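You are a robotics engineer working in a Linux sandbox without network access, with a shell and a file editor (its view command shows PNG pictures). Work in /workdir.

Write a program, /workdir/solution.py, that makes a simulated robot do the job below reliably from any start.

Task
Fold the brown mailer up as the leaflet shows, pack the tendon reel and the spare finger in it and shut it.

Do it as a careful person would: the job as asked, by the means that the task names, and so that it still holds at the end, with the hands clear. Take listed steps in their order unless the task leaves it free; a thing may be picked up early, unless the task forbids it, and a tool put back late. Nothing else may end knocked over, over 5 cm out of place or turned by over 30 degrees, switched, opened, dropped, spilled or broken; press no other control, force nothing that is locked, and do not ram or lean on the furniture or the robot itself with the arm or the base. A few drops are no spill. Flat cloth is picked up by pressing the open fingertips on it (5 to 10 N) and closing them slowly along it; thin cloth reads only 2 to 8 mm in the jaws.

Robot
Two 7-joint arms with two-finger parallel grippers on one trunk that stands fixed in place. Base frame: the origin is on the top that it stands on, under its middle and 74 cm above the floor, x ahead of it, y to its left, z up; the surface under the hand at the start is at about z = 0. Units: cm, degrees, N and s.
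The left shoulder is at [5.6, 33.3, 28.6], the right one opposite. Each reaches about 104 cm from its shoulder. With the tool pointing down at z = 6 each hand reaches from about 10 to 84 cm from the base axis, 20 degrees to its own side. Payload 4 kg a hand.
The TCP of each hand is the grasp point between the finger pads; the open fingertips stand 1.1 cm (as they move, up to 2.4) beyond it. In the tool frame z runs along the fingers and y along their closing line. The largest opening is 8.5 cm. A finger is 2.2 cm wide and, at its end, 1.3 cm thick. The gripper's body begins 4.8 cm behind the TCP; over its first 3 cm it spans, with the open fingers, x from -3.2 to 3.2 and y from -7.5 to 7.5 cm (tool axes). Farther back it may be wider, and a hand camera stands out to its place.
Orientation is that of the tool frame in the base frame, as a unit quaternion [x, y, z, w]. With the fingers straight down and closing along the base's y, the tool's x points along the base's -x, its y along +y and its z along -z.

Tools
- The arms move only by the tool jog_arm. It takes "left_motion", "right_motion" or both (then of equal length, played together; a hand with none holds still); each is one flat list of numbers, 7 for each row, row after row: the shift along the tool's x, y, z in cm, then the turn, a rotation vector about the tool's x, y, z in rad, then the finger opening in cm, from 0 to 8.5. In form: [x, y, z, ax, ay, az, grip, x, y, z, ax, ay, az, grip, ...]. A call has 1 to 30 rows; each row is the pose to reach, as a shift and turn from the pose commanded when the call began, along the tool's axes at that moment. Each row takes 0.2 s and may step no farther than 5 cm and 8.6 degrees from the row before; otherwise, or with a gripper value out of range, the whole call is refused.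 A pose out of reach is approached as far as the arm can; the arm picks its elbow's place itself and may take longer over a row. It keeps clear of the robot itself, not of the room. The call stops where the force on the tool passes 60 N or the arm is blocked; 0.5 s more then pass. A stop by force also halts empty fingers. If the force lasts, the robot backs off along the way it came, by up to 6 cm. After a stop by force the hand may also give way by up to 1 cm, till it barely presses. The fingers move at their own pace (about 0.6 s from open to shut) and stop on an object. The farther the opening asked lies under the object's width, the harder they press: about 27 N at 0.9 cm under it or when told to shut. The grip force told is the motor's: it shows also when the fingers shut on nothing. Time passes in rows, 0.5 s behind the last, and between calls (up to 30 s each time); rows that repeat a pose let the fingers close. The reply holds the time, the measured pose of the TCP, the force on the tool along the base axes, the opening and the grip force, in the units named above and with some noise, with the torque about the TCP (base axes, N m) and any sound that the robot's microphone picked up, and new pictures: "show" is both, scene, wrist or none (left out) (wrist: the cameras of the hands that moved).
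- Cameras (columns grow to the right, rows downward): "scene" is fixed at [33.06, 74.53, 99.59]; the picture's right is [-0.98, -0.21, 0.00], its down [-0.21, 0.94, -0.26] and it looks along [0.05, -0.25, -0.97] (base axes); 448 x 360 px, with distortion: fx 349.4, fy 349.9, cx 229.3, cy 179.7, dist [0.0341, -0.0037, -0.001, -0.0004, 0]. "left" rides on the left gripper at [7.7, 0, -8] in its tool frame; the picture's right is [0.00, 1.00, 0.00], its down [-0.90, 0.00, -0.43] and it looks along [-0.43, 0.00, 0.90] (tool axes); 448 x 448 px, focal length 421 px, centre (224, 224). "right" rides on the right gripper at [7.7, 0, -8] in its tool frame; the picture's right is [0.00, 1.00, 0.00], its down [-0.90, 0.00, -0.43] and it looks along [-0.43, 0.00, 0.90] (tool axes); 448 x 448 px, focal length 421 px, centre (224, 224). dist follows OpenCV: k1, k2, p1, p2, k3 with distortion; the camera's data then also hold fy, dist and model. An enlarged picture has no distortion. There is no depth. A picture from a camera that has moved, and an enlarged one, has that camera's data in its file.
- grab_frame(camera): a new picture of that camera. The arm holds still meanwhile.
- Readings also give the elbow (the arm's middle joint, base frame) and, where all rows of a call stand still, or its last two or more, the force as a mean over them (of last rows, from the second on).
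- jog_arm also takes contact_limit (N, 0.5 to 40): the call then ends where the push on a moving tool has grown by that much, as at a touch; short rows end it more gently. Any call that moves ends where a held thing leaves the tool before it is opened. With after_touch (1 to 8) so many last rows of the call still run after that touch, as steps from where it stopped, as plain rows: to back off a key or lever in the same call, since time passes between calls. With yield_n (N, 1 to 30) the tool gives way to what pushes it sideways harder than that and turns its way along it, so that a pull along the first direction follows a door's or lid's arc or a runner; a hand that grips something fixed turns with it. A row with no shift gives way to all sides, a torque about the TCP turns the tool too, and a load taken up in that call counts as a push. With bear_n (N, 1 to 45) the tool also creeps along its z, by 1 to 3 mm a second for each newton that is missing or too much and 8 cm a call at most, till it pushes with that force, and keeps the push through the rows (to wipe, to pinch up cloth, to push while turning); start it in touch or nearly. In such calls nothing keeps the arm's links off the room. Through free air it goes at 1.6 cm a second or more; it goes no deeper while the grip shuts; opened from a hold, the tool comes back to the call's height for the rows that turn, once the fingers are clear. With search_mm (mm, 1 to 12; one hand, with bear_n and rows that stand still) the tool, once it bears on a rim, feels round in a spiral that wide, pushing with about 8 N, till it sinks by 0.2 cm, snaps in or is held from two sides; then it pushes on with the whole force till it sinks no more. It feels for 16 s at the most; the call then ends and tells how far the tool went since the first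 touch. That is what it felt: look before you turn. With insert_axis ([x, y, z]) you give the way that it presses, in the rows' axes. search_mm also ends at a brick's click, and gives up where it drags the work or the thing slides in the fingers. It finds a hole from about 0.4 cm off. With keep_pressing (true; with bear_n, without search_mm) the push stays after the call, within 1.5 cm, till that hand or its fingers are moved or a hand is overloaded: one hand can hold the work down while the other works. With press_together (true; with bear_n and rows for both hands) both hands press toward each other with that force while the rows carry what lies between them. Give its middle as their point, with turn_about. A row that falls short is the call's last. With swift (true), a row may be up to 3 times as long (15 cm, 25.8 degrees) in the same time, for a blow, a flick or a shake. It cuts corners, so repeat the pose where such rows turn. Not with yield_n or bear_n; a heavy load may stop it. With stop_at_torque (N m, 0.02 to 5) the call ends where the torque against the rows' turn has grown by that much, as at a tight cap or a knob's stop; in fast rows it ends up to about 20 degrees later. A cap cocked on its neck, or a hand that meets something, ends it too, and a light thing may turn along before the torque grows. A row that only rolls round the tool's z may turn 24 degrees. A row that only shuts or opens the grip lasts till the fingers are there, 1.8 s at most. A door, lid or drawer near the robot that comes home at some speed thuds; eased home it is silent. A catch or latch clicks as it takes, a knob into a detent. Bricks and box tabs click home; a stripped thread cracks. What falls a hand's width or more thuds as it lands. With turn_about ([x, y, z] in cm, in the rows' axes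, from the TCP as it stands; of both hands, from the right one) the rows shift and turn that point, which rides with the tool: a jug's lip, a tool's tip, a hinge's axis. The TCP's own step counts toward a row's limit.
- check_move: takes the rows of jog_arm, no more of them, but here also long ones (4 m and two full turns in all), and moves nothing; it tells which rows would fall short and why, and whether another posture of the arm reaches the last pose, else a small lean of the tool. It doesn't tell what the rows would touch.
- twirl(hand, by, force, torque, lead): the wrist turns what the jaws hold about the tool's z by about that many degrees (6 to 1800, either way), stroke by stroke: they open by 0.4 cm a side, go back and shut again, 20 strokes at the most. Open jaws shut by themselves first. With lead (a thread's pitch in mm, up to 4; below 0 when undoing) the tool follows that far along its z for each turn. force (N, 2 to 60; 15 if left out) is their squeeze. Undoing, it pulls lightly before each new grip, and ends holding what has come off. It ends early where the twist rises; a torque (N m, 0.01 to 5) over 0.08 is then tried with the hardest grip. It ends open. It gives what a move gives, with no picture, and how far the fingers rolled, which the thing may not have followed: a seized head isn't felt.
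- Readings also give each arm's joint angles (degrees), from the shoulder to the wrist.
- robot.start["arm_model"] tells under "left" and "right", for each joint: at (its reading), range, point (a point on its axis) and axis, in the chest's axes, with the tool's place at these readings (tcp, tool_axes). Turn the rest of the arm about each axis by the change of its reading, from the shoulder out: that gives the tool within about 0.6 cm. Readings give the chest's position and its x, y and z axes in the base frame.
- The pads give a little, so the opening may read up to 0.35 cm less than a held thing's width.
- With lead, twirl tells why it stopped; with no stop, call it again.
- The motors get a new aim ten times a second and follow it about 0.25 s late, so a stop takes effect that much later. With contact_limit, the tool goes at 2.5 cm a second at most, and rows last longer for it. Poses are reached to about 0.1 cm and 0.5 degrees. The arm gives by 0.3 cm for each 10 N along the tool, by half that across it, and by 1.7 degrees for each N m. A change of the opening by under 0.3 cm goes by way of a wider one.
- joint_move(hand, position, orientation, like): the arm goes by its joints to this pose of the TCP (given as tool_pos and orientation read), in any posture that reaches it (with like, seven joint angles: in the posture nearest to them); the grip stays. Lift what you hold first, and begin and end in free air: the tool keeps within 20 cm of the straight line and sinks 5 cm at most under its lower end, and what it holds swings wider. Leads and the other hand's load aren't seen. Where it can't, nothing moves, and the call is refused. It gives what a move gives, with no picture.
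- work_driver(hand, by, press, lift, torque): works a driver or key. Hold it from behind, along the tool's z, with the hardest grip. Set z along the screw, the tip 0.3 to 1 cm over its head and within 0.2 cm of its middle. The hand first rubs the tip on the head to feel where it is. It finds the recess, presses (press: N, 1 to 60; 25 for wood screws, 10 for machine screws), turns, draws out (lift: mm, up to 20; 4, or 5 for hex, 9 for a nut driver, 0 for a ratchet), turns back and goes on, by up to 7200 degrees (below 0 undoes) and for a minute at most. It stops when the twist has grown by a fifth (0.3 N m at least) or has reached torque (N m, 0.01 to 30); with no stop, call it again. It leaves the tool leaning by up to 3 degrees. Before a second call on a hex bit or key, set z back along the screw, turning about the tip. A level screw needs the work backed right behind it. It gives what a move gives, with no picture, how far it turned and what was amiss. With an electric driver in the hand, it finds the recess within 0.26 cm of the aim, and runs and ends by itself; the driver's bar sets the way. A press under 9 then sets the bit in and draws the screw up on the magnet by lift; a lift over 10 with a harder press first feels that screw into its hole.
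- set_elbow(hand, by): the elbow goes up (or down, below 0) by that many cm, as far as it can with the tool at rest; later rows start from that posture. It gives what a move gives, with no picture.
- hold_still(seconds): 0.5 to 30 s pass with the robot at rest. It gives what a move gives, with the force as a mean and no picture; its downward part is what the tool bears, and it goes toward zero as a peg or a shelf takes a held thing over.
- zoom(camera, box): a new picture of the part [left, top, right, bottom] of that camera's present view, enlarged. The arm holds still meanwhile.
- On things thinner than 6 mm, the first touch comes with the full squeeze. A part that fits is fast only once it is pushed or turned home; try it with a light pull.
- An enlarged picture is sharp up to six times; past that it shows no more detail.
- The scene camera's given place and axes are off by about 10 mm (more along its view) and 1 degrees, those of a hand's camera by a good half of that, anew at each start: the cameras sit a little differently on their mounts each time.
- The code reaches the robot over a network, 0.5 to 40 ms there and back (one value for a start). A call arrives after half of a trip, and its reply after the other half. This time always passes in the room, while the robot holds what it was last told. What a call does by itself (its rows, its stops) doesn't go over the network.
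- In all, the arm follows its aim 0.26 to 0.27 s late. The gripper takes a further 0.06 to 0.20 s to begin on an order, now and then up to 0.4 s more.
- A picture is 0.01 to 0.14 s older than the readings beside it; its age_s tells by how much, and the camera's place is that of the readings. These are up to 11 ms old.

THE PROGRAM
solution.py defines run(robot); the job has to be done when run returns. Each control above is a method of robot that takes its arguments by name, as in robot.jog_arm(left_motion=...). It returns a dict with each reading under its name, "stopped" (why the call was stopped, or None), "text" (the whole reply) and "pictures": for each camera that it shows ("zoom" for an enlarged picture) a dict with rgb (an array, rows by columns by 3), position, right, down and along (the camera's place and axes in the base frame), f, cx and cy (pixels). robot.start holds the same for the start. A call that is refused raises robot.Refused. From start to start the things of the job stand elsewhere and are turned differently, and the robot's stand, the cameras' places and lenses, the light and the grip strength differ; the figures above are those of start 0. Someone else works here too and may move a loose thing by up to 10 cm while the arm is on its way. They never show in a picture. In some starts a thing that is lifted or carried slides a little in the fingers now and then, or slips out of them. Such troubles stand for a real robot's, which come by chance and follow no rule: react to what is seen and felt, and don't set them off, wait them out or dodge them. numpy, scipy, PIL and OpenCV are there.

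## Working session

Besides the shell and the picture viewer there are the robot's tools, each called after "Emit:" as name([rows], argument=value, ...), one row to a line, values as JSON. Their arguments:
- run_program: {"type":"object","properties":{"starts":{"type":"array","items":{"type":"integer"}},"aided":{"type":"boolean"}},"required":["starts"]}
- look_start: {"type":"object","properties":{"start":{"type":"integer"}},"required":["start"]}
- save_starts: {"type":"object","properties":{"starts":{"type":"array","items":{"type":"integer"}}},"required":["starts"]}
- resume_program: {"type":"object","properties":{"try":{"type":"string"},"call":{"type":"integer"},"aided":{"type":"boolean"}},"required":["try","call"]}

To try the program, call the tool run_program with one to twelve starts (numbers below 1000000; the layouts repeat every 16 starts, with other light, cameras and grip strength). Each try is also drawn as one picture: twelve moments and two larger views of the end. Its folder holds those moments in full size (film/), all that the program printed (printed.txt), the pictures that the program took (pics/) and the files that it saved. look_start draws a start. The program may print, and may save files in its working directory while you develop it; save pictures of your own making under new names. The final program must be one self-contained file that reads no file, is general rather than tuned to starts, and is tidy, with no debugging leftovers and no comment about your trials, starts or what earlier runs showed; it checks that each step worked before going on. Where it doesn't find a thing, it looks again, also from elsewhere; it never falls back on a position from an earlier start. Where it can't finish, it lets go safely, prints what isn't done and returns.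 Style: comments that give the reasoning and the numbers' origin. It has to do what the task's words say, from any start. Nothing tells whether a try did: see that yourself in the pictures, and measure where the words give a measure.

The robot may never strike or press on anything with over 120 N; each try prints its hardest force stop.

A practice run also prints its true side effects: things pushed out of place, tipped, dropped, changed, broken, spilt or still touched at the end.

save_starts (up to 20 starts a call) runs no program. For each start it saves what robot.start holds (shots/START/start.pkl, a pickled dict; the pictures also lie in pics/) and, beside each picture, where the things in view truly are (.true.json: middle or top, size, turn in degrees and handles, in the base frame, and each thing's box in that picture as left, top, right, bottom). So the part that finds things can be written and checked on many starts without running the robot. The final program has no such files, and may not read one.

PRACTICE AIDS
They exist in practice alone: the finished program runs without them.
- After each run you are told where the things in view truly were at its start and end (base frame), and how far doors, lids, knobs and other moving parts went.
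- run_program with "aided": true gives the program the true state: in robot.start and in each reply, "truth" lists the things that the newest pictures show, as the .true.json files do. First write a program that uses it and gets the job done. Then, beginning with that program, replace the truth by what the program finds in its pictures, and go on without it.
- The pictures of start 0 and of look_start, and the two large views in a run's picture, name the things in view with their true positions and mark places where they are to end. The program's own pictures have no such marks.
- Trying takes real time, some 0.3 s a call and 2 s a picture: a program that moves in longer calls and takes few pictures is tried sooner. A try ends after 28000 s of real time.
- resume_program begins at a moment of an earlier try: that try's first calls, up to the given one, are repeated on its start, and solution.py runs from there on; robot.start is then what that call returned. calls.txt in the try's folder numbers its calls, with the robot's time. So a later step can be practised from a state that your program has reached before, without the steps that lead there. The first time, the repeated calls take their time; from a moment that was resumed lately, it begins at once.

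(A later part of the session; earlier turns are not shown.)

```bash
cd /workdir; cat dev/log.py dev/x5.py; free -m; ps aux --sort=-%cpu | head -5; df -h /workdir | tail -1
```

```text
# ======================= development logging (works aided and unaided) =======================
import pickle,os,time,sys,traceback,base64
np.set_printoptions(precision=2,suppress=True,linewidth=200)
TRUTH={}; NCALL=[-1]; REC=[]; T0=time.time(); JOB=[None]; TAG=['survey']; LOGF=open('log.txt','w')
CHEAT=globals().get('CHEAT',False); STATE=globals().get('STATE'); SAVE=globals().get('SAVE',True)
def log(*a): print(f'{JOB[0].arms.reading["t"]:4.0f}s c{NCALL[0]}',*a,file=LOGF,flush=True)
def note_truth(r):
    for t in r.get('truth') or []:
        if t['name']!='lid': TRUTH[t['name'].replace('brown mailer ','')]=t
def wrapm(cls,name):
    def deco(f):
        old=getattr(cls,name); setattr(cls,name,lambda self,*a,**k:f(old,self,*a,**k))
    return deco
@wrapm(Arms,'call')
def _(old,self,control,**k):
    NCALL[0]+=1; b4=self.reading; r=old(self,control,**k); note_truth(r)
    if 'left_tool_pos' in r:
        K=[f'{h}_{w}' for h in HANDS for w in('tool_pos','orientation','joint angles','elbow')]
        if 'left_joint angles' in r: pickle.dump((NCALL[0],control,k,{h:tuple(p) for h,p in self.aim.items()},{q:b4[q] for q in K},{q:r[q] for q in K},r['stopped']),open('moves.pkl','ab'))
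        for h in HANDS:
            g=JOB[0].room.gap(np.array(r[f'{h}_elbow'],float)[None],JOB[0].room.furniture)[0]
            if g<8 and f'{h}_motion' in k: log(f'   elbow {h} {g:.1f} from furniture, {norm(posture(h,*self.pose(h)[:2])[0]-r[f"{h}_elbow"]):.1f} off')
    if len(r['text'])>9 and ('click' in r['text'] or 'thud' in r['text']): log('   heard',[l[:60] for l in r['text'].split('\n') if 'click' in l or 'thud' in l])
    if r.get('stopped') and 'as much as was asked' not in r['stopped']: log('   stop:',r['stopped'][:110])
    for ln in r['text'].split('\n'):
        if control=='jog_arm' and ('out of reach' in ln or 'sound' in ln.lower()): log('   ~',ln[:130])
    return r
SHORT=lambda n:''.join(w[0] for w in n.split()) if n not in('lid','left lid wing','right lid wing') else {'lid':'lid','left lid wing':'lwing','right lid wing':'rwing'}[n]
def tfolds(): return {k:t['now'] for k,t in TRUTH.items() if k in PANELS and 'now' in t}
def tsite(n): t=TRUTH[n]; return np.array([*t['centre'][:2],t['yaw']],float)
def serr(site,n='brown mailer'):
    if n not in TRUTH: return np.zeros(3)
    t=tsite(n); return np.r_[to_local(t,site*[1,1,0])[:2],wrap(site[2]-t[2])].round(1)+0.
@wrapm(Looking,'view')
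def _(old,self,hand):
    v=old(self,hand)
    if SAVE and TAG[0]!='survey':
        REC.append(dict(tag=TAG[0],call=NCALL[0],hand=hand,p=v.p,R=v.R,f=v.f,centre=v.centre,balls=v.balls,png=cv2.imencode('.png',v.rgb)[1],
                    error=v.lens.error.copy(),wood=v.lens.wood,site=self.site.copy(),seen=dict(self.seen),truth={k:(t.get('now'),t.get('centre'),t.get('yaw')) for k,t in TRUTH.items()}))
        pickle.dump(REC[-1],open('rec.pkl','ab')); REC.clear()
    return v
@wrapm(Looking,'survey')
def _(old,self):
    JOB[0]=self; note_truth(self.arms.robot.start); old(self)
    log('survey',self.site,serr(self.site),self.room.table,self.room.leaflet,[(s,serr(s,i.name)) for i,s in self.lying.items()],[l.error for l in self.lenses.values()]); TAG[0]='x'
FITS=[]
_rc=read_card
def read_card(*a): FITS.append(_rc(*a)); return FITS[-1]
NF=[0]
@wrapm(Looking,'find_card')
def _(old,self,step=None):
    names=family(step.goal) if step else ()
    NF[0]+=1; was,TAG[0]=TAG[0],('find',NF[0],step and step.title); FITS.clear(); before=self.site; fail=None
    try: old(self,step)
    except Trouble as t: fail=t
    TAG[0]=was; T=tfolds(); e=serr(self.site)
    log(f'  find{NF[0]}','prior',serr(before),'err',e,' '.join(f'{f.share:.2f}/{f.doubt:.2f}' for f in FITS),' '.join(f'{SHORT(k)}={v:.0f}'+(f'({T[k]:.0f})' if k in T else '') for k,v in self.seen.items() if k in names or abs(v-T.get(k,v))>6 or (not T and names)),fail or '')
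    if CHEAT:
        if fail or norm(e*[1,1,.2])>.45: log('  CHEAT site'); self.site=tsite('brown mailer')
        self.seen={k:T.get(k,v) or .1 for k,v in self.seen.items()}
    elif fail: raise fail
_fc=fit_card
def fit_card(*a,**k): LASTFIT[:]=LASTFIT[-1:]+[_fc(*a,**k)]; return LASTFIT[-1]
LASTFIT=[]
@wrapm(Looking,'card_has_moved')
def _(old,self,*a):
    NF[0]+=1; was,TAG[0]=TAG[0],('glance',NF[0],()); r=old(self,*a); TAG[0]=was; f,g=LASTFIT[-2:]
    log(f'  glance{NF[0]}','prior',serr(self.site),'fit',serr(f.site),f'{f.share:.2f}/{f.doubt:.2f} free {g.share:.2f}','ALARM' if r else '')
    return norm(serr(self.site)*[1,1,.2])>.6 if CHEAT else r
_fi=find_item
def find_item(views,item,*a):
    r=_fi(views,item,*a)
    if TAG[0]!='survey': log('  item',item.name,r[0],f'{r[1]:.2f}',serr(r[0],item.name))
    return r
@wrapm(Holding,'slide')
def _(old,self,sl,c): log('  slide',sl.cost[c].round(),sl.start,sl.sites[c]); old(self,sl,c)
@wrapm(Holding,'take_hold')
def _(old,self,hand,hold,force):
    old(self,hand,hold,force); H=hold.pose; log('  hold',hand,hold.kind,(H.p+H.R[:,2]*2).round(1),f'lean {lean_of(H.R):.0f} g {self.arms.pose(hand).grip:.2f}')
@wrapm(Bending,'start_flap')
def _(old,self,*a):
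    r=old(self,*a)
    if r is None: log('  flap slipped')
    return r
@wrapm(Bending,'bend')
def _(old,self,step,plan):
    R=plan.stroke[2].R; log('  bend',plan.worker,f'm {plan.margin:.1f}','axis',-R[:,2].round(1),'cam',R[:,0].round(1),'tip',(plan.stroke[2].p+R[:,2]*2.4).round(1)); old(self,step,plan)
@wrapm(Packing,'set_down')
def _(old,self,pose):
    h=self.carried[1]; t=self.arms.touch
    def tt(*a,**k):
        b=self.arms.force(h); r=t(*a,**k); log('  touch',r,'z',self.arms.pose(h).p[2].round(2),'of',(pose.p[2]-OVER_FLOOR).round(2),b,self.arms.force(h)); return r
    self.arms.touch=tt
    try: old(self,pose)
    finally: del self.arms.touch
@wrapm(Packing,'set_aside')
def _(old,self,item,swept): log('  set aside',item.name); old(self,item,swept); log('  now at',self.lying[item])
@wrapm(Job,'attempt')
def _(old,self,steps):
    try: return old(self,steps)
    except Trouble as t: log('  TROUBLE',t); raise
@wrapm(Job,'worked')
def _(old,self,step,clicked):
    r=old(self,step,clicked)
    if step.kind=='pack' and step.subject.name in TRUTH: t=TRUTH[step.subject.name]; log('  in box',to_local(tsite('brown mailer'),t['centre']),wrap(t['yaw']-tsite('brown mailer')[2]))
    if not r: log('  NOT DONE')
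    return r
@wrapm(Job,'do')
def _(old,self,steps):
    k=17-len(steps); h=self.held and (self.held[0],[i for i,x in enumerate(HOLDS) if x is self.held[1]][0])
    pickle.dump(dict(k=k,call=NCALL[0],site=self.site,folds=self.folds,seen=self.seen,held=h,anchor=self.anchor and (tuple(self.anchor[0]),self.anchor[1]),aim={h:tuple(p) for h,p in self.arms.aim.items()},
        table=tuple(self.room.table),leaflet=self.room.leaflet,lying={i.name:s for i,s in self.lying.items()},lens={h:(l.error,l.wood) for h,l in self.lenses.items()},pressing=self.arms.pressing,truth=TRUTH,
        reading={k:v for k,v in self.arms.reading.items() if k not in('pictures','truth','text','arm_model')}),open(f'state{k}.pkl','wb'))
    log(f'== {k} {steps[0].title} [{time.time()-T0:.0f}s]',self.site.round(1))
    if k>=globals().get('LAST',99): raise Trouble('dev stop')
    old(self,steps)
ARM_MODEL={'left': {'at': [-21.21, 26.53, 20.82, 86.28, -9.77, 68.96, -136.46], 'range': [[-175.0, 175.0], [-126.0, 126.0], [-175.0, 175.0], [2.0, 145.0], [-175.0, 175.0], [-117.0, 117.0], [-175.0, 175.0]], 'point': [[6.0, 33.0, -12.83], [5.81, 33.5, 0.0], [14.34, 37.49, 18.83], [23.5, 40.41, 37.55], [38.01, 53.33, 29.97], [45.19, 60.13, 26.17], [45.2, 60.13, 9.43]], 'axis': [[0.0, 0.0, -1.0], [-0.3618, 0.9323, 0.0], [0.4164, 0.1616, 0.8947], [-0.6346, 0.7563, 0.1588], [0.6767, 0.6431, -0.3586], [-0.6888, 0.725, 0.0004], [0.0001, 0.0006, -1.0]], 'slides': [False, False, False, False, False, False, False], 'tcp': [45.21, 60.14, -4.78], 'tool_axes': [[-1.0, 0.0002, -0.0001], [0.0002, 1.0, 0.0006], [0.0001, 0.0006, -1.0]]}, 'right': {'at': [49.74, 24.94, -0.73, 71.02, 0.36, 84.02, 129.58], 'range': [[-175.0, 175.0], [-126.0, 126.0], [-175.0, 175.0], [2.0, 145.0], [-175.0, 175.0], [-117.0, 117.0], [-175.0, 175.0]], 'point':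 [[6.0, -33.0, -12.83], [6.41, -33.35, 0.0], [12.63, -26.99, 19.08], [17.87, -19.82, 38.16], [30.58, -3.43, 36.0], [37.28, 4.71, 34.9], [37.28, 4.71, 18.16]], 'axis': [[0.0, 0.0, 1.0], [-0.7632, 0.6462, 0.0], [-0.2724, -0.3217, -0.9068], [-0.7705, 0.6374, 0.0054], [-0.6335, -0.7668, 0.1037], [-0.771, 0.6369, -0.001], [-0.0011, 0.0002, 1.0]], 'slides': [False, False, False, False, False, False, False], 'tcp': [37.3, 4.71, 3.95], 'tool_axes': [[-1.0, -0.0004, -0.0011], [-0.0004, 1.0, -0.0002], [0.0011, -0.0002, -1.0]]}}
if STATE:
    D={}; _ls=leaflet_steps
    def leaflet_steps(): return _ls()[D['k']:]
    @wrapm(Arms,'__init__')
    def _(old,self,robot,room):
        D.update(pickle.loads(base64.b64decode(STATE[min(STATE,key=lambda t:abs(t-robot.start.get('t',0)))]))); print('t',robot.start.get('t'),list(STATE),file=LOGF)
        if 'left_tool_pos' not in robot.start: robot.start.update(D['reading'])
        robot.start.setdefault('arm_model',ARM_MODEL); old(self,robot,room)
    def _resume(j):
        JOB[0]=j; TAG[0]='x'; TRUTH.update(D['truth']); NCALL[0]=D['call']; j.room=j.arms.room=Room(Table(*D['table']),D['leaflet']); j.site,j.folds,j.seen=D['site'],D['folds'],D['seen']
        for i in LOOKS: j.note(i,D['lying'].get(i.name))
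        j.packed=[i for i in LOOKS if i not in j.lying]
        j.held=D['held'] and (D['held'][0],HOLDS[D['held'][1]]); j.anchor=D['anchor'] and (Pose(*D['anchor'][0]),D['anchor'][1]); j.arms.pressing=D['pressing']
        j.arms.aim={h:Pose(*p) for h,p in D['aim'].items()}
        for h,l in j.lenses.items(): l.error,l.wood=D['lens'][h]
    Looking.survey=_resume
_run=run
_print=print
def print(*a,**k):
    if 'file' in k: return _print(*a,**k)
    log('PRINT',*a); t=' '.join(map(str,a))
    if not t.startswith('Trying'): _print(t[:110])
def run(robot):
    import ctypes,glob,cProfile
    cv2.setNumThreads(1)
    for f in glob.glob(os.path.dirname(np.__file__)+'/../numpy.libs/*openblas*'): ctypes.CDLL(f).scipy_openblas_set_num_threads64_(1)
    P=cProfile.Profile() if globals().get('PROF') else None
    try:
        P.runcall(_run,robot) if P else _run(robot)
        P and P.dump_stats('run.prof')
    except Exception: traceback.print_exc(file=LOGF); LOGF.flush(); print('CRASH',traceback.format_exc()[-300:])
    log('end',f'[{time.time()-T0:.0f}s, cpu {time.process_time():.0f}]',' '.join(f'{SHORT(k)}={v:.0f}' for k,v in tfolds().items()))
def st(j,hand,names,tag):
    a=j.arms; F=a.force(hand)@rot(Z,j.site[2]); P=a.pose(hand); gf=a.reading[f'{hand}_gripper_force']
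    T=TRUTH; tip=to_local(tsite('brown mailer'),P.p+P.R[:,2]*2.4)
    log('    >',tag,tip.round(1),'F',F.round(0)+0.,f'g {P.grip:.2f} {gf:.0f}N',' '.join(f'{SHORT(k)}={T[k]["now"]:.0f}' for k in names if k in T),'C'*a.clicks)
@wrapm(Bending,'bend')
def _(old,self,step,plan):
    arms,hand=self.arms,plan.worker
    if step.kind not in('roll','shut','wall') or step.subject=='front wall': return old(self,step,plan)
    mv=arms.move; S=step.subject
    def pieces(h,poses,**k):
        if h!=hand or len(poses)<20 or k or not sys._getframe(1).f_code.co_name=='bend': return mv(h,poses,**k)
        n=len(poses)
        if step.kind=='roll':
            N=[f'{S} {p}' for p in SIDE_PARTS[:3]]+[f'{S} back ear','back wall']; c0=arms.clicks; i=0
            for j in (n-30,n-25,n-22,n-19,n-18,n-17,n-16,n-13,n-4):
                if j>i: mv(h,poses[i:j]); i=j; st(self,h,N,j-n)
            if arms.clicks==c0:
                P=poses[-5]; up=lambda z,g:Pose(P.p+Z*z,P.R,g)
                mv(h,[up(0,1.1)]*4+[up(1,1.1),up(2.2,1.1),up(2.2,1.1)]); st(self,h,N,'open')
                mv(h,[up(2.2-.2*i,max(.9-.15*i,0)) for i in range(12)]); st(self,h,N,'pump')
            r=mv(h,poses[-4:]); st(self,h,N,'end'); return r
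        N=['back wall','lid','tuck flap']+(['front wall','left lid wing','right lid wing'] if step.kind=='shut' else []); w=4 if step.kind=='shut' else 8
        st(self,h,N,'start')
        for i in range(0,n,w):
            r=mv(h,poses[i:i+w]); st(self,h,N,i+w)
            if r: return r
    arms.move=pieces
    try: old(self,step,plan)
    finally: del arms.move
               total        used        free      shared  buff/cache   available
Mem:            3987         283        3797          13          59        3703
Swap:              0           0           0
USER       PID %CPU %MEM    VSZ   RSS TTY      STAT START   TIME COMMAND
root         1  0.9  0.3  68884 13820 ?        S<Ll Dec21   4:45 /process_api --firecracker-init --addr 0.0.0.0:2024 --max-ws-buffer-size 32768 --block-local-connections --log-vsock-port 5002 --control-vsock-port 5001 --listen-vsock-port 2024 --tcp-readiness-only --auth-required
root        48  0.5  0.0      0     0 ?        S    Dec21   2:36 [kswapd0]
root        15  0.0  0.0      0     0 ?        I    Dec21   0:21 [rcu_preempt]
/dev/vda        252G  2.9G   79G   4% /
```

```bash
cd /workdir; for s in 32 33 34 36 39 40 41 43; do echo "--- $s"; grep "== \|end \[" runs/074_start$s/log.txt | sed 's/  */ /g' | awk '{printf "%s %s k%s %s | ", $1,$2,$4,$0~/\[[0-9]+s/?substr($0,match($0,/\[[0-9]+s/),RLENGTH):""}'; echo; done
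```

```text
--- 32
72s c45 k0 [516s | 357s c137 k1 [1646s | 462s c174 k2 [1976s | 578s c200 k3 [2330s | 1120s c342 k[3548s, [3548s | 
--- 33
80s c45 k0 [516s | 176s c79 k1 [701s | 385s c132 k2 [1696s | 486s c157 k3 [1980s | 609s c186 k4 [2378s | 639s c194 k5 [2524s | 693s c210 k6 [2712s | 727s c220 k7 [2855s | 854s c259 k8 [3237s | 898s c273 kend  | 1040s c319 kend  | 1107s c337 kend  | 1165s c355 kend  | 1239s c380 kend  | 1294s c398 kend  | 1419s c441 kend  | 1472s c460 kend  | 1532s c479 kend  | 1583s c497 kend  | 1606s c505 k[5982s, [5982s | 
--- 34
82s c48 k0 [523s | 174s c81 k1 [701s | 1032s c354 k[3521s, [3521s | 
--- 36
81s c46 k0 [526s | 167s c78 k1 [692s | 373s c130 k2 [1670s | 531s c169 k3 [2119s | 664s c201 k4 [2510s | 690s c208 k5 [2627s | 814s c242 k6 [3004s | 851s c252 k7 [3175s | 901s c268 k8 [3392s | 940s c281 kend  | 956s c288 k9 [3575s | 1017s c308 k10 [3755s | 1061s c322 kend  | 1069s c326 k11 [3952s | 1152s c355 k12 [4212s | 1193s c372 k13 [4320s | 1411s c442 k14 [4888s | 1469s c460 k15 [5021s | 1508s c473 k16 [5108s | 1593s c508 k[5380s, [5380s | 
--- 39
71s c44 k0 [512s | 172s c79 k1 [713s | 372s c132 k2 [1737s | 462s c156 k3 [2019s | 597s c191 k4 [2433s | 621s c198 k5 [2537s | 673s c214 k6 [2719s | 707s c223 k7 [2861s | 753s c237 k8 [3062s | 795s c251 kend  | 804s c255 k9 [3281s | 865s c275 k10 [3484s | 905s c289 kend  | 952s c307 k11 [3724s | 998s c322 k12 [3808s | 1044s c339 k13 [3914s | 1172s c369 k14 [4324s | 1229s c387 k15 [4445s | 1274s c401 k16 [4575s | 2053s c666 k[6480s, [6480s | 
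--- 40
70s c44 k0 [512s | 166s c77 k1 [705s | 400s c140 k2 [1767s | 490s c164 k3 [2047s | 544s c178 k4 [2237s | 582s c189 k5 [2402s | 702s c223 k6 [2778s | 730s c231 k7 [2900s | 779s c244 k8 [3106s | 819s c257 kend  | 827s c261 k9 [3328s | 892s c281 k10 [3496s | 930s c293 kend  | 945s c301 k11 [3670s | 998s c319 k12 [3769s | 1055s c337 k13 [3888s | 1183s c369 k14 [4289s | 1292s c407 k15 [4565s | 1328s c418 k16 [4695s | 1418s c453 k[4964s, [4964s | 
--- 41
79s c45 k0 [525s | 164s c77 k1 [698s | 401s c138 k2 [1792s | 502s c164 k3 [2087s | 563s c180 k4 [2316s | 600s c190 k5 [2487s | 657s c207 k6 [2682s | 680s c214 k7 [2786s | 749s c235 k8 [3020s | 879s c275 kend  | 893s c280 k9 [3452s | 955s c299 k10 [3608s | 996s c313 kend  | 1009s c319 k11 [3787s | 1366s c419 k12 [4733s | 1412s c436 k13 [4866s | 1504s c455 k14 [5063s | 1561s c473 k15 [5210s | 1800s c559 k[5777s, [5777s | 
--- 43
87s c48 k0 [536s | 208s c88 k1 [770s | 425s c145 k2 [1732s | 524s c170 k3 [2029s | 648s c202 k4 [2392s | 675s c209 k5 [2502s | 1097s c335 k6 [3544s | 1122s c342 k7 [3641s | 1163s c356 k8 [3779s | 1222s c375 kend  | 1237s c380 k9 [4065s | 1300s c399 k10 [4303s | 1338s c411 kend  | 1346s c415 k11 [4470s | 1396s c433 k12 [4629s | 1886s c526 k[5883s, [5883s | 
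```

```bash
cd /workdir; ./lg runs/074_start32 0 170 | head -90
```

```text
 72s c45 survey [23.51 43.77 -108.45] [0.1 0. -0.5] Table(yaw=-135.25, low=array([-86.5, -26. ]), high=array([35.5, 43.5])) [61.4 22. -132.9] [(array([43.18, 64.94, -116.
 72s c45 == 0 raise the front wall [516s] [23.5 43.8 -108.5]
 85s c49 glance1 prior [0.1 0. -0.5] fit [0.3 -0.2 -0.6] 0.94/0.23 free 0.94 
 100s c54 stop: stopped in row 4 (right hand): the arm was blocked
 100s c54 hold right base [-1.9 5. 0.7] lean 35 g 6.22
 100s c54 bend left m 0.3 axis [-0.2 -0. 1. ] cam [0. 1. 0.] tip [-1.9 -12.2 0.2]
 115s c61 flap slipped
 125s c66 flap slipped
 134s c71 flap slipped
 144s c76 flap slipped
 144s c76 TROUBLE the edge kept slipping off the finger
 188s c88 find2 prior [-0.1 0. -0.1] err [0.1 0. -0.6] 0.98/0.05 fw=2(0) 
 212s c92 glance3 prior [0.1 0. -0.6] fit [0.3 0. -0.2] 0.98/0.22 free 0.99 
 255s c96 stop: stopped in row 4 (right hand): the arm was blocked
 262s c99 hold right base [-1.9 5. 0.7] lean 35 g 6.63
 262s c99 bend left m 0.4 axis [-0.2 -0. 1. ] cam [0. -1. 0.] tip [-1.9 -12.2 0.2]
 281s c106 flap slipped
 290s c111 flap slipped
 309s c118 flap slipped
 328s c125 flap slipped
 328s c125 TROUBLE the edge kept slipping off the finger
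 357s c137 find4 prior [-0.2 0.2 0.3] err [0.1 0.1 0. ] 0.96/0.05 fw=58(10) 
 357s c137 == 1 raise the back wall [1646s] [24.7 45.6 -109. ]
 372s c142 glance5 prior [0.1 0.1 0. ] fit [0. 0.2 -0.9] 0.83/0.05 free 0.83 
 387s c147 hold right flap [17.6 -0. 0.4] lean 20 g 6.59
 387s c147 bend left m 1.6 axis [-0. -0. 1.] cam [0. -1. 0.] tip [-3.8 27.8 0. ]
 418s c158 > start [-3.3 27.3 0.5] F [0. 1. 0.] g 0.00 33N bw=-0 lid=14 tf=1 
 421s c159 > 8 [-3.5 18.6 13.7] F [0. 1. 0.] g 0.00 33N bw=20 lid=44 tf=4 
 424s c160 > 16 [-3.7 5.2 18.4] F [0. 1. 0.] g 0.00 33N bw=56 lid=51 tf=4 
 427s c161 > 24 [-3.9 -5.4 14.9] F [0. 0. 1.] g 0.00 33N bw=93 lid=49 tf=4 
 431s c162 > 32 [-3.9 -9.4 10.6] F [0. 0. 0.] g 0.00 34N bw=112 lid=48 tf=4 
 434s c163 > 40 [-3.7 7. 18.4] F [0. 1. 0.] g 0.00 32N bw=68 lid=29 tf=2 
 436s c164 > 48 [-3.7 15.9 21.1] F [0. 0. 0.] g 0.00 32N bw=56 lid=26 tf=2 
 462s c174 find6 prior [-0.1 0.1 -0.9] err [0.1 0.1 -0.5] 0.89/0.06 fw=51(10) bw=56(55) lid=25(26) 
 462s c174 == 2 set the back wall upright [1976s] [24.6 45.6 -108.5]
 501s c179 glance7 prior [0.1 0.1 -0.5] fit [0. 0.1 -0.8] 0.91/0.05 free 0.91 
 516s c184 hold right flap [17.6 -0. 0.4] lean 20 g 6.59
 516s c184 bend left m 1.8 axis [-0. 0.2 1. ] cam [1. 0. 0.] tip [-4. 10.3 16.4]
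 578s c200 find8 prior [-0.2 0. -0.8] err [0.1 0.2 -0.2] 0.88/0.05 fw=52(10) bw=94(93) lid=-46(-46) lbe=-46(-46) rbe=-47(-46) 
 578s c200 == 3 fold in the left back ear [2330s] [24.9 45.7 -108.2]
 611s c202 item spare finger [43.07 64.75 -116.13] 1.00 [0.1 0.1 -0.1]
 611s c202 slide 10.0 [24.92 45.72 -108.2 ] [21.92 48.72 -68.2 ]
 617s c204 glance9 prior [0.1 0.2 -0.2] fit [0.2 0. -0.1] 0.72/0.44 free 0.72 
 625s c206 TROUBLE the jaws did not shut on the card
 644s c213 find10 prior [0.1 0.2 -0.2] err [0.1 0.1 -0.3] 0.91/0.05 fw=73(10) lbe=-46(-46) 
 664s c215 item spare finger [42.97 64.65 -112.47] 0.88 [0.2 0.1 3.5]
 664s c215 slide 10.0 [24.84 45.77 -108.26] [21.84 48.77 -68.26]
 671s c217 glance11 prior [0.1 0.1 -0.3] fit [0.4 0. -0.1] 0.66/0.53 free 0.66 
 680s c219 TROUBLE the jaws did not shut on the card
 699s c226 find12 prior [0.1 0.1 -0.3] err [0.1 0.1 -0.3] 0.91/0.05 fw=72(10) lbe=-46(-46) 
 716s c228 item spare finger [43.1 64.82 -112.58] 0.88 [0. 0.1 3.4]
 716s c228 slide 10.0 [24.84 45.79 -108.31] [21.84 48.79 -68.31]
 723s c230 glance13 prior [0.1 0.1 -0.3] fit [0.5 0. -0.1] 0.66/0.49 free 0.65 
 731s c232 TROUBLE the jaws did not shut on the card
 750s c239 find14 prior [0.1 0.1 -0.3] err [0.1 0.1 -0.2] 0.91/0.05 fw=72(10) lbe=-46(-46) 
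 766s c241 item spare finger [43.13 64.65 -113.43] 0.88 [0.2 0.2 2.6]
 774s c245 item tendon reel [57.83 48.88 0. ] 0.97 [0.1 0. -62. ]
 774s c245 slide 35.0 [24.84 45.76 -108.25] [27.84 39.76 121.75]
 781s c247 glance15 prior [0.1 0.1 -0.2] fit [0.3 0. -0.1] 0.68/0.28 free 0.68 
 792s c249 TROUBLE the jaws did not shut on the card
 810s c256 find16 prior [0.1 0.1 -0.2] err [0.1 0.1 -0.2] 0.93/0.05 fw=72(10) lbe=-46(-46) 
 826s c258 item spare finger [42.86 64.85 -114.23] 0.88 [0.1 -0.1 1.8]
 831s c260 item tendon reel [57.73 48.75 0. ] 0.97 [-0.1 0. -62. ]
 831s c260 slide 36.0 [24.85 45.77 -108.24] [27.85 39.77 121.76]
 838s c262 glance17 prior [0.1 0.1 -0.2] fit [0.1 0. -0.1] 0.68/0.31 free 0.69 
 847s c264 TROUBLE the jaws did not shut on the card
 866s c271 find18 prior [0.1 0.1 -0.2] err [0.1 0.1 -0.3] 0.91/0.05 fw=72(10) lbe=-46(-46) 
 879s c273 item spare finger [43.16 64.85 -113.43] 0.88 [0. 0.2 2.6]
 879s c273 slide 10.0 [24.84 45.77 -108.26] [21.84 48.77 -68.26]
 886s c275 glance19 prior [0.1 0.1 -0.3] fit [0.4 0. -0.1] 0.67/0.50 free 0.66 
 894s c277 TROUBLE the jaws did not shut on the card
 912s c284 find20 prior [0.1 0.1 -0.3] err [0.1 0.1 -0.2] 0.91/0.05 fw=73(10) lbe=-46(-46) 
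 928s c286 item spare finger [42.99 64.65 -111.98] 0.90 [0.2 0.1 4. ]
 936s c290 item tendon reel [57.78 48.9 0. ] 0.97 [0.1 0.1 -62. ]
 936s c290 slide 35.0 [24.84 45.76 -108.23] [27.84 39.76 121.77]
 943s c292 glance21 prior [0.1 0.1 -0.2] fit [0.1 0. -0.1] 0.66/0.31 free 0.69 
 952s c294 TROUBLE the jaws did not shut on the card
 970s c301 find22 prior [0.1 0.1 -0.2] err [0.1 0.1 -0.2] 0.92/0.05 fw=73(10) lbe=-46(-46) 
 985s c303 item spare finger [43.02 64.86 -114.82] 0.88 [0. 0. 1.2]
 989s c305 item tendon reel [57.78 48.73 0. ] 0.97 [-0.1 0. -62. ]
 989s c305 slide 36.0 [24.82 45.78 -108.21] [27.82 39.78 121.79]
 997s c307 glance23 prior [0.1 0.1 -0.2] fit [0.2 0. 0. ] 0.83/0.42 free 0.68 
1005s c309 TROUBLE the jaws did not shut on the card
1024s c316 find24 prior [0.1 0.1 -0.2] err [0.1 0.1 -0.2] 0.91/0.05 fw=73(10) lbe=-46(-46) 
1038s c318 item spare finger [43.02 64.66 -113.43] 0.89 [0.2 0.1 2.6]
1038s c318 slide 10.0 [24.82 45.77 -108.24] [21.82 48.77 -68.24]
1045s c320 glance25 prior [0.1 0.1 -0.2] fit [0.5 0. -0.1] 0.65/0.49 free 0.65 
1054s c322 TROUBLE the jaws did not shut on the card
1072s c329 find26 prior [0.1 0.1 -0.2] err [0.1 0.1 -0.2] 0.91/0.05 fw=73(10) lbe=-46(-46) 
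1087s c331 item spare finger [43.08 64.78 -114.09] 0.87 [0.1 0.1 1.9]
```

```bash
cd /workdir; for r in runs/06[4-9]* runs/07[0-3]*; do [ -f $r/log.txt ] && echo "$r $(grep '== [0-9]* .*\[[0-9]*s\]\| end \[' $r/log.txt | sed 's/  */ /g' | awk '{w=substr($0,match($0,/\[[0-9]+s/)+1,RLENGTH-2); printf "%s:%s/%s ", $4,$1,w}' | cut -c1-260)"; done | tail -32
```

```text
runs/065_start0 0:70s/112 [600s]:353s/600 
runs/065_start13 0:66s/111 [525s]:315s/525 
runs/065_start14 0:74s/119 [580s]:352s/580 
runs/065_start3 0:69s/120 [607s]:354s/607 
runs/065_start5 0:63s/110 [536s]:325s/536 
runs/065_start9 0:72s/115 [537s]:323s/537 
runs/066_start14 0:74s/114 1:161s/276 [841s]:486s/841 
runs/066_start3 0:68s/105 1:150s/275 2:216s/412 3:293s/575 [935s]:521s/935 
runs/068_start14 0:80s/134 [219s]:124s/219 
runs/068_start2 0:77s/122 1:143s/245 2:208s/398 3:280s/586 4:366s/838 5:388s/947 6:504s/1184 7:532s/1248 8:566s/1323 [1656s]:778s/1656 
runs/068_start6 0:75s/126 1:152s/273 2:279s/593 3:353s/779 4:390s/908 5:419s/1037 6:544s/1230 7:567s/1273 8:595s/1332 [1631s]:760s/1631 
runs/068_start9 0:73s/124 1:132s/242 2:302s/674 3:375s/869 4:419s/1012 5:442s/1094 6:484s/1158 [1409s]:629s/1409 
runs/069_start2 8:568s/1376 [1518s]:601s/1518 
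runs/070_start2 8:568s/13 9:618s/246 10:666s/394 11:766s/726 12:813s/842 13:847s/906 14:955s/1173 15:998s/1276 16:1029s/1347 [1705s]:1173s/1705 
runs/071_start16 0:76s/169 1:278s/1157 2:379s/1422 3:490s/1745 4:617s/2080 5:646s/2223 6:810s/2656 7:841s/2798 8:891s/2980 9:928s/3134 10:1004s/3354 11:1100s/3601 12:1174s/3737 13:1243s/3882 14:1377s/4203 15:1441s/4339 16:1488s/4427 [4742s]:1622s/4742 
runs/071_start17 0:70s/137 1:136s/301 2:296s/1201 3:436s/1573 4:515s/1772 5:555s/1917 6:693s/2303 7:731s/2455 8:772s/2610 9:868s/2872 10:925s/3028 11:1038s/3343 12:1107s/3471 13:1234s/3706 14:1369s/4034 15:1436s/4179 16:1480s/4263 [4562s]:1622s/4562 
runs/071_start19 0:74s/159 1:140s/315 2:215s/1000 3:337s/1274 4:484s/1713 5:514s/1827 6:669s/2201 7:707s/2348 8:752s/2541 9:869s/2867 10:927s/3030 11:1028s/3299 12:1087s/3410 13:1141s/3519 14:1296s/3860 15:1362s/4001 16:1410s/4096 [5498s]:2048s/5498 
runs/071_start20 0:68s/152 1:129s/299 2:276s/1171 3:387s/1447 4:588s/1982 5:620s/2085 6:677s/2277 7:716s/2440 8:765s/2637 9:861s/3018 10:929s/3220 11:1196s/4019 12:1266s/4187 13:1312s/4289 14:1444s/4618 15:1503s/4762 16:1546s/4878 [5238s]:1702s/5238 
runs/071_start21 0:69s/160 1:138s/332 [4228s]:1496s/4228 
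runs/071_start23 0:70s/149 1:137s/315 2:292s/1208 3:417s/1545 4:536s/1944 5:575s/2066 6:729s/2436 7:766s/2572 8:818s/2766 9:915s/3066 10:988s/3281 11:1138s/3680 [4449s]:1542s/4449 
runs/071_start24 0:65s/134 1:129s/297 2:288s/1195 3:428s/1565 4:604s/2078 5:648s/2251 6:707s/2421 7:742s/2557 8:873s/2877 [4268s]:1343s/4268 
runs/071_start25 0:68s/161 1:130s/313 [1651s]:378s/1651 
runs/071_start26 0:66s/137 1:133s/304 2:296s/1204 3:428s/1570 [1868s]:550s/1868 
runs/071_start27 0:67s/149 1:145s/328 2:237s/1044 3:360s/1321 4:513s/1706 5:550s/1826 6:787s/2387 7:822s/2545 8:864s/2700 [4112s]:1311s/4112 
runs/071_start30 0:74s/159 1:147s/334 
runs/071_start31 0:67s/131 1:138s/298 [3582s]:1303s/3582 
runs/072_start31 1:138s/243 [423s,:212s/423 
runs/073_start24 [1011s,:848s/1011 
```

```bash
cd /workdir; ./lg runs/074_start34 1 150 | head -60; echo; ./lg runs/074_start33 7 150 | head -75
```

```text
 174s c81 == 1 raise the back wall [701s] [27.6 43.4 -108.1]
 186s c85 glance3 prior [0.1 0. -0.1] fit [0.2 0.2 -0.4] 0.83/0.05 free 0.83 
 203s c90 hold right flap [17.6 -0. 0.4] lean 20 g 6.73
 203s c90 bend left m 2.2 axis [-0.2 -0. 1. ] cam [0. -1. 0.] tip [-3.1 27.8 0.2]
 236s c101 > start [-2.8 27.2 0.9] F [0. 2. 1.] g 0.00 27N bw=-0 lid=15 tf=1 
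 240s c102 > 8 [-2.7 18.8 14. ] F [-1. 1. 0.] g 0.00 27N bw=17 lid=45 tf=4 
 272s c103 > 16 [-3.2 5.3 18.7] F [1. 1. 0.] g 0.00 30N bw=46 lid=64 tf=4 
 275s c104 > 24 [-3.2 -5.5 15.3] F [1. 0. 0.] g 0.00 30N bw=14 lid=64 tf=4 
 278s c105 > 32 [-3. -9.4 11. ] F [0. 0. 0.] g 0.00 30N bw=14 lid=64 tf=4 
 281s c106 > 40 [-3.1 7.1 18.6] F [1. 0. 0.] g 0.00 30N bw=14 lid=28 tf=1 
 284s c107 > 48 [-2.7 16.3 21.4] F [1. 0. 0.] g 0.00 30N bw=14 lid=28 tf=1 
 308s c117 find4 prior [-0.1 0.2 -0.4] err [0.1 0.1 0.3] 0.98/0.05 bw=12(15) lid=32(27) 
 330s c123 glance5 prior [0.1 0.1 0.3] fit [0.2 0.1 0.1] 0.91/0.08 free 0.91 
 345s c128 hold right flap [17.6 -0. 0.4] lean 20 g 6.66
 345s c128 bend left m 2.2 axis [-0.2 -0. 1. ] cam [0. 1. 0.] tip [-2.5 25.9 12.3]
 345s c128 > start [-2.6 25.8 12.5] F [0. 0. 0.] g 0.01 29N bw=15 lid=27 tf=1 
 348s c129 > 8 [-2.8 17.4 15.3] F [-1. 1. 0.] g 0.01 27N bw=27 lid=41 tf=1 
 351s c130 > 16 [-3. 4. 18.6] F [0. 0. 0.] g 0.01 30N bw=49 lid=65 tf=2 
 354s c131 > 24 [-3. -6.1 14.2] F [0. 0. -1.] g 0.01 30N bw=15 lid=65 tf=2 
 357s c132 > 32 [-2.9 -7.3 13.1] F [0. 0. 0.] g 0.01 30N bw=15 lid=65 tf=2 
 360s c133 > 40 [-3. 9.8 18.3] F [0. 0. 1.] g 0.01 30N bw=15 lid=29 tf=1 
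 362s c134 > 48 [-2.9 16.6 21.3] F [0. -1. 1.] g 0.01 30N bw=15 lid=29 tf=1 
 385s c144 find6 prior [-0.1 0.2 -0.8] err [0.1 0. -0.5] 0.98/0.05 bw=15(16) lid=32(29) 
 408s c148 glance7 prior [0.1 0. -0.5] fit [0.2 0.1 -0.6] 0.84/0.08 free 0.84 
 424s c153 hold right flap [17.6 -0. 0.4] lean 20 g 6.74
 424s c153 bend left m 2.2 axis [-0.2 -0.2 1. ] cam [0. -1. -0.2] tip [-2.5 25.4 13.6]
 424s c153 > start [-1.9 25.4 13.8] F [1. 0. 0.] g 0.02 30N bw=16 lid=29 tf=1 
 427s c154 > 8 [-2.6 15.8 16.6] F [1. 1. 0.] g 0.02 28N bw=30 lid=45 tf=1 
 430s c155 > 16 [-3.1 2.7 18.7] F [0. 0. -1.] g 0.02 30N bw=16 lid=30 tf=1 
 433s c156 > 24 [-3.2 -7.8 13.3] F [-1. 0. 0.] g 0.02 30N bw=16 lid=30 tf=1 
 436s c157 > 32 [-2.9 -5.9 14.8] F [0. 1. 0.] g 0.02 30N bw=16 lid=30 tf=1 
 440s c158 > 40 [-2.7 12.7 17.6] F [0. 0. 0.] g 0.02 30N bw=16 lid=30 tf=1 
 442s c159 > 48 [-2.9 16.5 21.6] F [0. 1. 0.] g 0.02 30N bw=16 lid=30 tf=1 
 468s c169 find8 prior [-0.1 0. -0.6] err [0.1 0.1 0.1] 0.98/0.05 bw=14(16) lid=33(30) 
 494s c175 glance9 prior [0.1 0.1 0.1] fit [0.2 0.2 -0.1] 0.91/0.09 free 0.91 
 509s c180 hold right flap [17.6 -0. 0.4] lean 20 g 6.75
 509s c180 bend left m 2.2 axis [-0.2 -0.2 1. ] cam [0. 1. 0.2] tip [-2.5 25.5 13.5]
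 509s c180 > start [-2.4 25.5 13.5] F [0. 0. 0.] g 0.02 30N bw=16 lid=30 tf=1 
 513s c181 > 8 [-2.8 17.8 15.5] F [0. 0. 0.] g 0.02 30N bw=27 lid=41 tf=1 
 516s c182 > 16 [-3.1 4.4 18.7] F [0. 0. 0.] g 0.02 29N bw=47 lid=66 tf=2 
 519s c183 > 24 [-3. -6.1 14.3] F [0. 1. 1.] g 0.02 30N bw=16 lid=66 tf=2 
 522s c184 > 32 [-3. -7.3 13.2] F [0. 0. 1.] g 0.02 30N bw=16 lid=66 tf=2 
 526s c185 > 40 [-2.8 10.2 18.4] F [0. 0. 0.] g 0.02 30N bw=16 lid=30 tf=1 
 528s c186 > 48 [-2.6 16.9 21.5] F [0. 1. 0.] g 0.02 30N bw=16 lid=30 tf=1 
 552s c196 find10 prior [0. 0.1 0.2] err [0. 0. -0.1] 0.98/0.05 bw=16(17) lid=32(30) 
 568s c200 glance11 prior [0. 0. -0.1] fit [0.2 0.1 -0.2] 0.89/0.08 free 0.89 
 584s c205 hold right flap [17.6 -0. 0.4] lean 20 g 6.76
 584s c205 bend left m 1.6 axis [-0. -0. 1.] cam [0. 1. 0.] tip [-3.8 24.8 13.4]
 584s c205 > start [-3.6 24.9 13.2] F [0. 0. 0.] g 0.00 30N bw=17 lid=30 tf=1 
 588s c206 > 8 [-4.1 15.3 15.9] F [0. 0. 1.] g 0.00 30N bw=30 lid=45 tf=1 
 591s c207 > 16 [-4. 2.7 18.4] F [0. 1. 1.] g 0.00 30N bw=43 lid=70 tf=3 
 594s c208 > 24 [-3.7 -7.3 12.8] F [-1. 0. -1.] g 0.00 30N bw=16 lid=70 tf=3 
 597s c209 > 32 [-3.9 -5.7 14.4] F [0. 1. -1.] g 0.00 30N bw=16 lid=70 tf=3 
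 601s c210 > 40 [-3.6 12.5 17.3] F [0. -1. 0.] g 0.00 30N bw=16 lid=32 tf=1 
 604s c211 > 48 [-4.2 16.7 20.9] F [0. 0. 0.] g 0.00 30N bw=16 lid=32 tf=1 
 628s c221 find12 prior [0. -0.1 1.2] err [0.1 0. 0.3] 0.98/0.05 bw=18(17) lid=30(31) 
 653s c225 glance13 prior [0.1 0. 0.3] fit [0.2 0.1 0.4] 0.94/0.07 free 0.93 
 671s c231 hold right flap [17.6 -0. 0.4] lean 20 g 6.68
 671s c231 bend left m 1.1 axis [-0.2 -0. 1. ] cam [0. -1. 0.] tip [5.1 24.8 13.9]
 671s c231 > start [5. 25. 14.3] F [0. 0. 0.] g 0.00 29N bw=17 lid=31 tf=1 

 727s c220 == 7 raise the right side [2855s] [22.1 47.9 -65.6]
 743s c224 item spare finger [43.67 65.35 -147.26] 0.85 [-0.1 0.1 -0.3]
 748s c226 item tendon reel [54.45 49.3 0. ] 0.96 [0. 0. -73.]
 748s c226 slide 15.0 [22.12 47.87 -65.64] [31.12 38.87 264.36]
 756s c228 glance17 prior [0.1 -0.1 0.4] fit [-0.2 0. 0.3] 1.00/0.09 free 1.00 
 765s c230 hold left pinch [-2.7 -5.1 3.3] lean 30 g 0.21
 786s c238 find18 prior [0.2 -0.1 0.3] err [0. 0.1 0.2] 0.97/0.04 
 806s c244 glance19 prior [0. 0.1 0.2] fit [0.1 0. 0.6] 0.94/0.04 free 0.93 
 816s c246 hold left pinch [-2.6 -5.1 3.4] lean 15 g 0.25
 816s c246 bend right m 1.4 axis [0.3 -0. 1. ] cam [0. -1. -0.] tip [17.4 2.4 -0.8]
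 854s c259 find20 prior [-0.2 0. 0.4] err [-0.1 0.1 0.7] 0.98/0.05 row=44(42) rwt=17(24) riw=10(5) 
 854s c259 == 8 roll in and lock the right side [3237s] [31.6 39.2 -95.3]
 860s c260 bend right m 1.2 axis [-0. -0. 1.] cam [0. -1. 0.] tip [18.4 -1.2 7.7]
 866s c262 > -30 [11.2 -0.9 8.6] F [0. 0. 0.] g 4.64 0N row=81 rwt=38 riw=9 rbe=87 bw=78 
 869s c263 > -25 [8.8 -1.1 6.3] F [1. 0. 3.] g 4.64 0N row=90 rwt=68 riw=23 rbe=94 bw=79 
 870s c264 > -22 [6.7 -1.1 4.6] F [-1. -1. 2.] g 4.64 0N row=90 rwt=76 riw=38 rbe=95 bw=80 
 872s c265 > -19 [7.3 -1. 3. ] F [0. 0. 2.] g 3.17 1N row=89 rwt=74 riw=70 rbe=90 bw=80 
 874s c266 > -18 [7.6 -1. 3. ] F [-1. -1. 0.] g 2.61 0N row=89 rwt=73 riw=78 rbe=89 bw=80 
 876s c267 > -17 [7.9 -0.9 3.1] F [-2. 0. 0.] g 1.86 1N row=89 rwt=72 riw=90 rbe=89 bw=80 
 878s c268 > -16 [8.2 -0.9 3.2] F [-1. 0. 1.] g 1.49 1N row=89 rwt=67 riw=103 rbe=89 bw=80 
 885s c269 > -13 [8.4 -1. 3.1] F [1. 0. 0.] g 0.79 14N row=90 rwt=68 riw=112 rbe=90 bw=81 
 888s c270 > -4 [8.4 -1. 3. ] F [8. 0. 16.] g 0.79 16N row=90 rwt=68 riw=112 rbe=90 bw=81 
 892s c271 > open [8.3 -0.9 4. ] F [-2. -1. -1.] g 1.15 1N row=90 rwt=62 riw=110 rbe=89 bw=81 
 896s c272 > pump [8.4 -1. 3.9] F [12. -3. 29.] g 0.79 26N row=90 rwt=64 riw=116 rbe=90 bw=81 
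 898s c273 > end [8.3 -1. 10. ] F [1. 0. 0.] g 2.97 0N row=52 rwt=40 riw=69 rbe=81 bw=82 
 911s c278 find21 prior [-0.1 0. -0.5] err [0.1 0.1 -0.4] 0.98/0.07 rbe=89(81) row=50(51) rwt=82(40) riw=14(69) 
 931s c282 item spare finger [43.54 65.52 -147.09] 1.00 [-0.1 -0.1 -0.1]
 935s c284 item tendon reel [54.47 49.39 0. ] 0.94 [0.1 0.1 -73. ]
 935s c284 slide 6.0 [31.61 39.02 -95.39] [34.61 36.02 244.61]
 943s c287 glance22 prior [0.1 0. 0.6] fit [0.1 -0.1 0.9] 0.95/0.09 free 0.93 
 951s c289 hold right pinch [4.1 -5.1 3.4] lean 15 g 0.22
 977s c299 find23 prior [-0.1 -0.1 -0.1] err [0. 0. 0.3] 0.97/0.04 rbe=87(81) rwt=86(40) riw=19(68) 
 991s c304 glance24 prior [0. 0. 0.3] fit [0.1 0.1 0.7] 0.90/0.06 free 0.90 
1001s c306 hold left pinch [-2.7 -5.1 3.3] lean 30 g 0.26
1001s c306 bend right m 1.2 axis [0.5 -0.2 0.8] cam [-0.1 -1. -0.2] tip [8.8 1.3 5.3]
1007s c308 > -30 [6.5 1.2 6.5] F [1. 0. 0.] g 7.42 0N row=76 rwt=40 riw=68 rbe=87 bw=83 
1010s c309 > -25 [6.3 1.1 5.7] F [1. 1. 0.] g 5.71 1N row=87 rwt=40 riw=68 rbe=89 bw=83 
1012s c310 > -22 [6.8 1. 4.7] F [1. 0. 0.] g 4.66 0N row=87 rwt=44 riw=74 rbe=89 bw=83 
1014s c311 > -19 [7.5 1. 3.1] F [0. 1. 0.] g 3.20 1N row=88 rwt=55 riw=92 rbe=89 bw=83 
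1016s c312 > -18 [7.7 1. 3.2] F [0. -1. 1.] g 2.62 0N row=88 rwt=56 riw=97 rbe=89 bw=83 
1018s c313 > -17 [8. 1. 3.2] F [0. 0. 1.] g 1.84 0N row=89 rwt=58 riw=104 rbe=89 bw=83 
1020s c314 > -16 [8.2 0.9 3.2] F [0. 0. 0.] g 1.29 1N row=90 rwt=61 riw=110 rbe=89 bw=83 
1027s c315 > -13 [8.5 0.9 3.1] F [1. 0. 0.] g 0.76 12N row=90 rwt=64 riw=116 rbe=90 bw=83 
1030s c316 > -4 [8.4 0.9 3.1] F [8. 1. 13.] g 0.81 12N row=90 rwt=64 riw=116 rbe=90 bw=83 
1033s c317 > open [8.2 0.9 4.3] F [0. 0. -1.] g 1.16 2N row=90 rwt=58 riw=112 rbe=89 bw=83 
1037s c318 > pump [8.4 1.1 4.1] F [12. 1. 24.] g 0.75 22N row=90 rwt=59 riw=120 rbe=90 bw=83 
1040s c319 > end [8.3 -0.8 10.1] F [1. 0. -1.] g 2.95 0N row=52 rwt=40 riw=72 rbe=81 bw=83 
1050s c323 find25 prior [-0.1 0. -0.2] err [0.1 0.1 -0.2] 0.99/0.07 rbe=90(81) row=50(51) rwt=89(40) riw=15(71) 
1067s c324 bend right m 0.9 axis [0.5 -0.2 0.8] cam [-0.1 -1. -0.2] tip [8.8 2.5 5.3]
1072s c326 > -30 [6.6 2.6 6.5] F [0. 0. 0.] g 7.42 1N row=75 rwt=40 riw=71 rbe=86 bw=83 
1075s c327 > -25 [6.3 2.5 5.8] F [0. 0. 0.] g 5.74 0N row=86 rwt=40 riw=71 rbe=89 bw=83 
1077s c328 > -22 [7. 2.5 4.6] F [1. 1. 0.] g 4.61 0N row=86 rwt=43 riw=76 rbe=89 bw=83 
1080s c329 > -19 [7.5 2.4 3.2] F [0. 1. 0.] g 3.44 0N row=87 rwt=48 riw=97 rbe=89 bw=83 
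1082s c330 > -18 [7.9 2.4 3.2] F [0. 0. 1.] g 2.62 1N row=88 rwt=51 riw=103 rbe=89 bw=84 
1085s c331 > -17 [8.1 2.5 3.3] F [-1. 0. -1.] g 1.83 0N row=89 rwt=55 riw=108 rbe=89 bw=84 
1087s c332 > -16 [8.4 2.5 3.3] F [-1. 0. 0.] g 1.17 1N row=90 rwt=59 riw=116 rbe=90 bw=84 
1094s c333 > -13 [8.5 2.4 3.2] F [-2. -1. 0.] g 0.74 6N row=90 rwt=61 riw=118 rbe=90 bw=84 
1097s c334 > -4 [8.4 2.4 2.9] F [0. 0. 7.] g 0.74 6N row=90 rwt=63 riw=117 rbe=90 bw=84 
1101s c335 > open [8.3 2.5 4.4] F [-2. 0. 1.] g 1.15 1N row=90 rwt=57 riw=113 rbe=89 bw=84 
1105s c336 > pump [8.4 2.4 4.2] F [12. 0. 29.] g 0.77 24N row=90 rwt=62 riw=118 rbe=90 bw=84 
1107s c337 > end [8.5 0.6 10.1] F [0. 0. -1.] g 2.98 0N row=52 rwt=39 riw=72 rbe=82 bw=84 
1118s c341 find26 prior [-0.1 -0.1 -0.2] err [0.1 0.1 -0.2] 0.98/0.07 rbe=90(81) row=50(51) rwt=89(39) riw=15(71) 
1130s c342 bend right m 1.2 axis [0.5 -0.2 0.8] cam [-0.1 -1. -0.2] tip [8.8 1.3 5.3]
1136s c344 > -30 [6.6 1.2 6.4] F [1. 0. 0.] g 7.46 0N row=75 rwt=39 riw=71 rbe=87 bw=83 
1138s c345 > -25 [6.4 1.2 5.7] F [1. 0. 0.] g 5.78 0N row=86 rwt=39 riw=71 rbe=89 bw=83 
1140s c346 > -22 [6.9 1.1 4.5] F [0. -1. 0.] g 4.64 0N row=86 rwt=44 riw=77 rbe=89 bw=83 
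1142s c347 > -19 [7.4 1.1 3.1] F [-1. -1. 0.] g 3.37 1N row=87 rwt=53 riw=92 rbe=89 bw=83 
1144s c348 > -18 [7.8 1.2 3.2] F [0. 1. 1.] g 2.59 0N row=88 rwt=54 riw=100 rbe=89 bw=83 
1146s c349 > -17 [8.1 1.1 3.2] F [1. 0. 0.] g 1.79 0N row=89 rwt=56 riw=108 rbe=89 bw=83 
1149s c350 > -16 [8.3 1.2 3.2] F [0. -1. -1.] g 1.21 0N row=90 rwt=60 riw=113 rbe=90 bw=83 
1151s c351 > -13 [8.5 1.1 3.2] F [-1. 0. 0.] g 0.77 33N row=90 rwt=63 riw=117 rbe=90 bw=83 
1154s c352 > -4 [8.4 1.2 3.1] F [5. 2. 14.] g 0.77 33N row=90 rwt=62 riw=117 rbe=90 bw=83 
1158s c353 > open [8.3 1.1 4.4] F [-1. 0. 0.] g 1.07 1N row=90 rwt=57 riw=114 rbe=89 bw=83 
1162s c354 > pump [8.4 1.2 4.3] F [13. 0. 29.] g 0.73 28N row=90 rwt=60 riw=120 rbe=90 bw=83 
1165s c355 > end [8.4 -0.5 10. ] F [0. 0. 0.] g 3.00 0N row=51 rwt=39 riw=72 rbe=82 bw=83 
```

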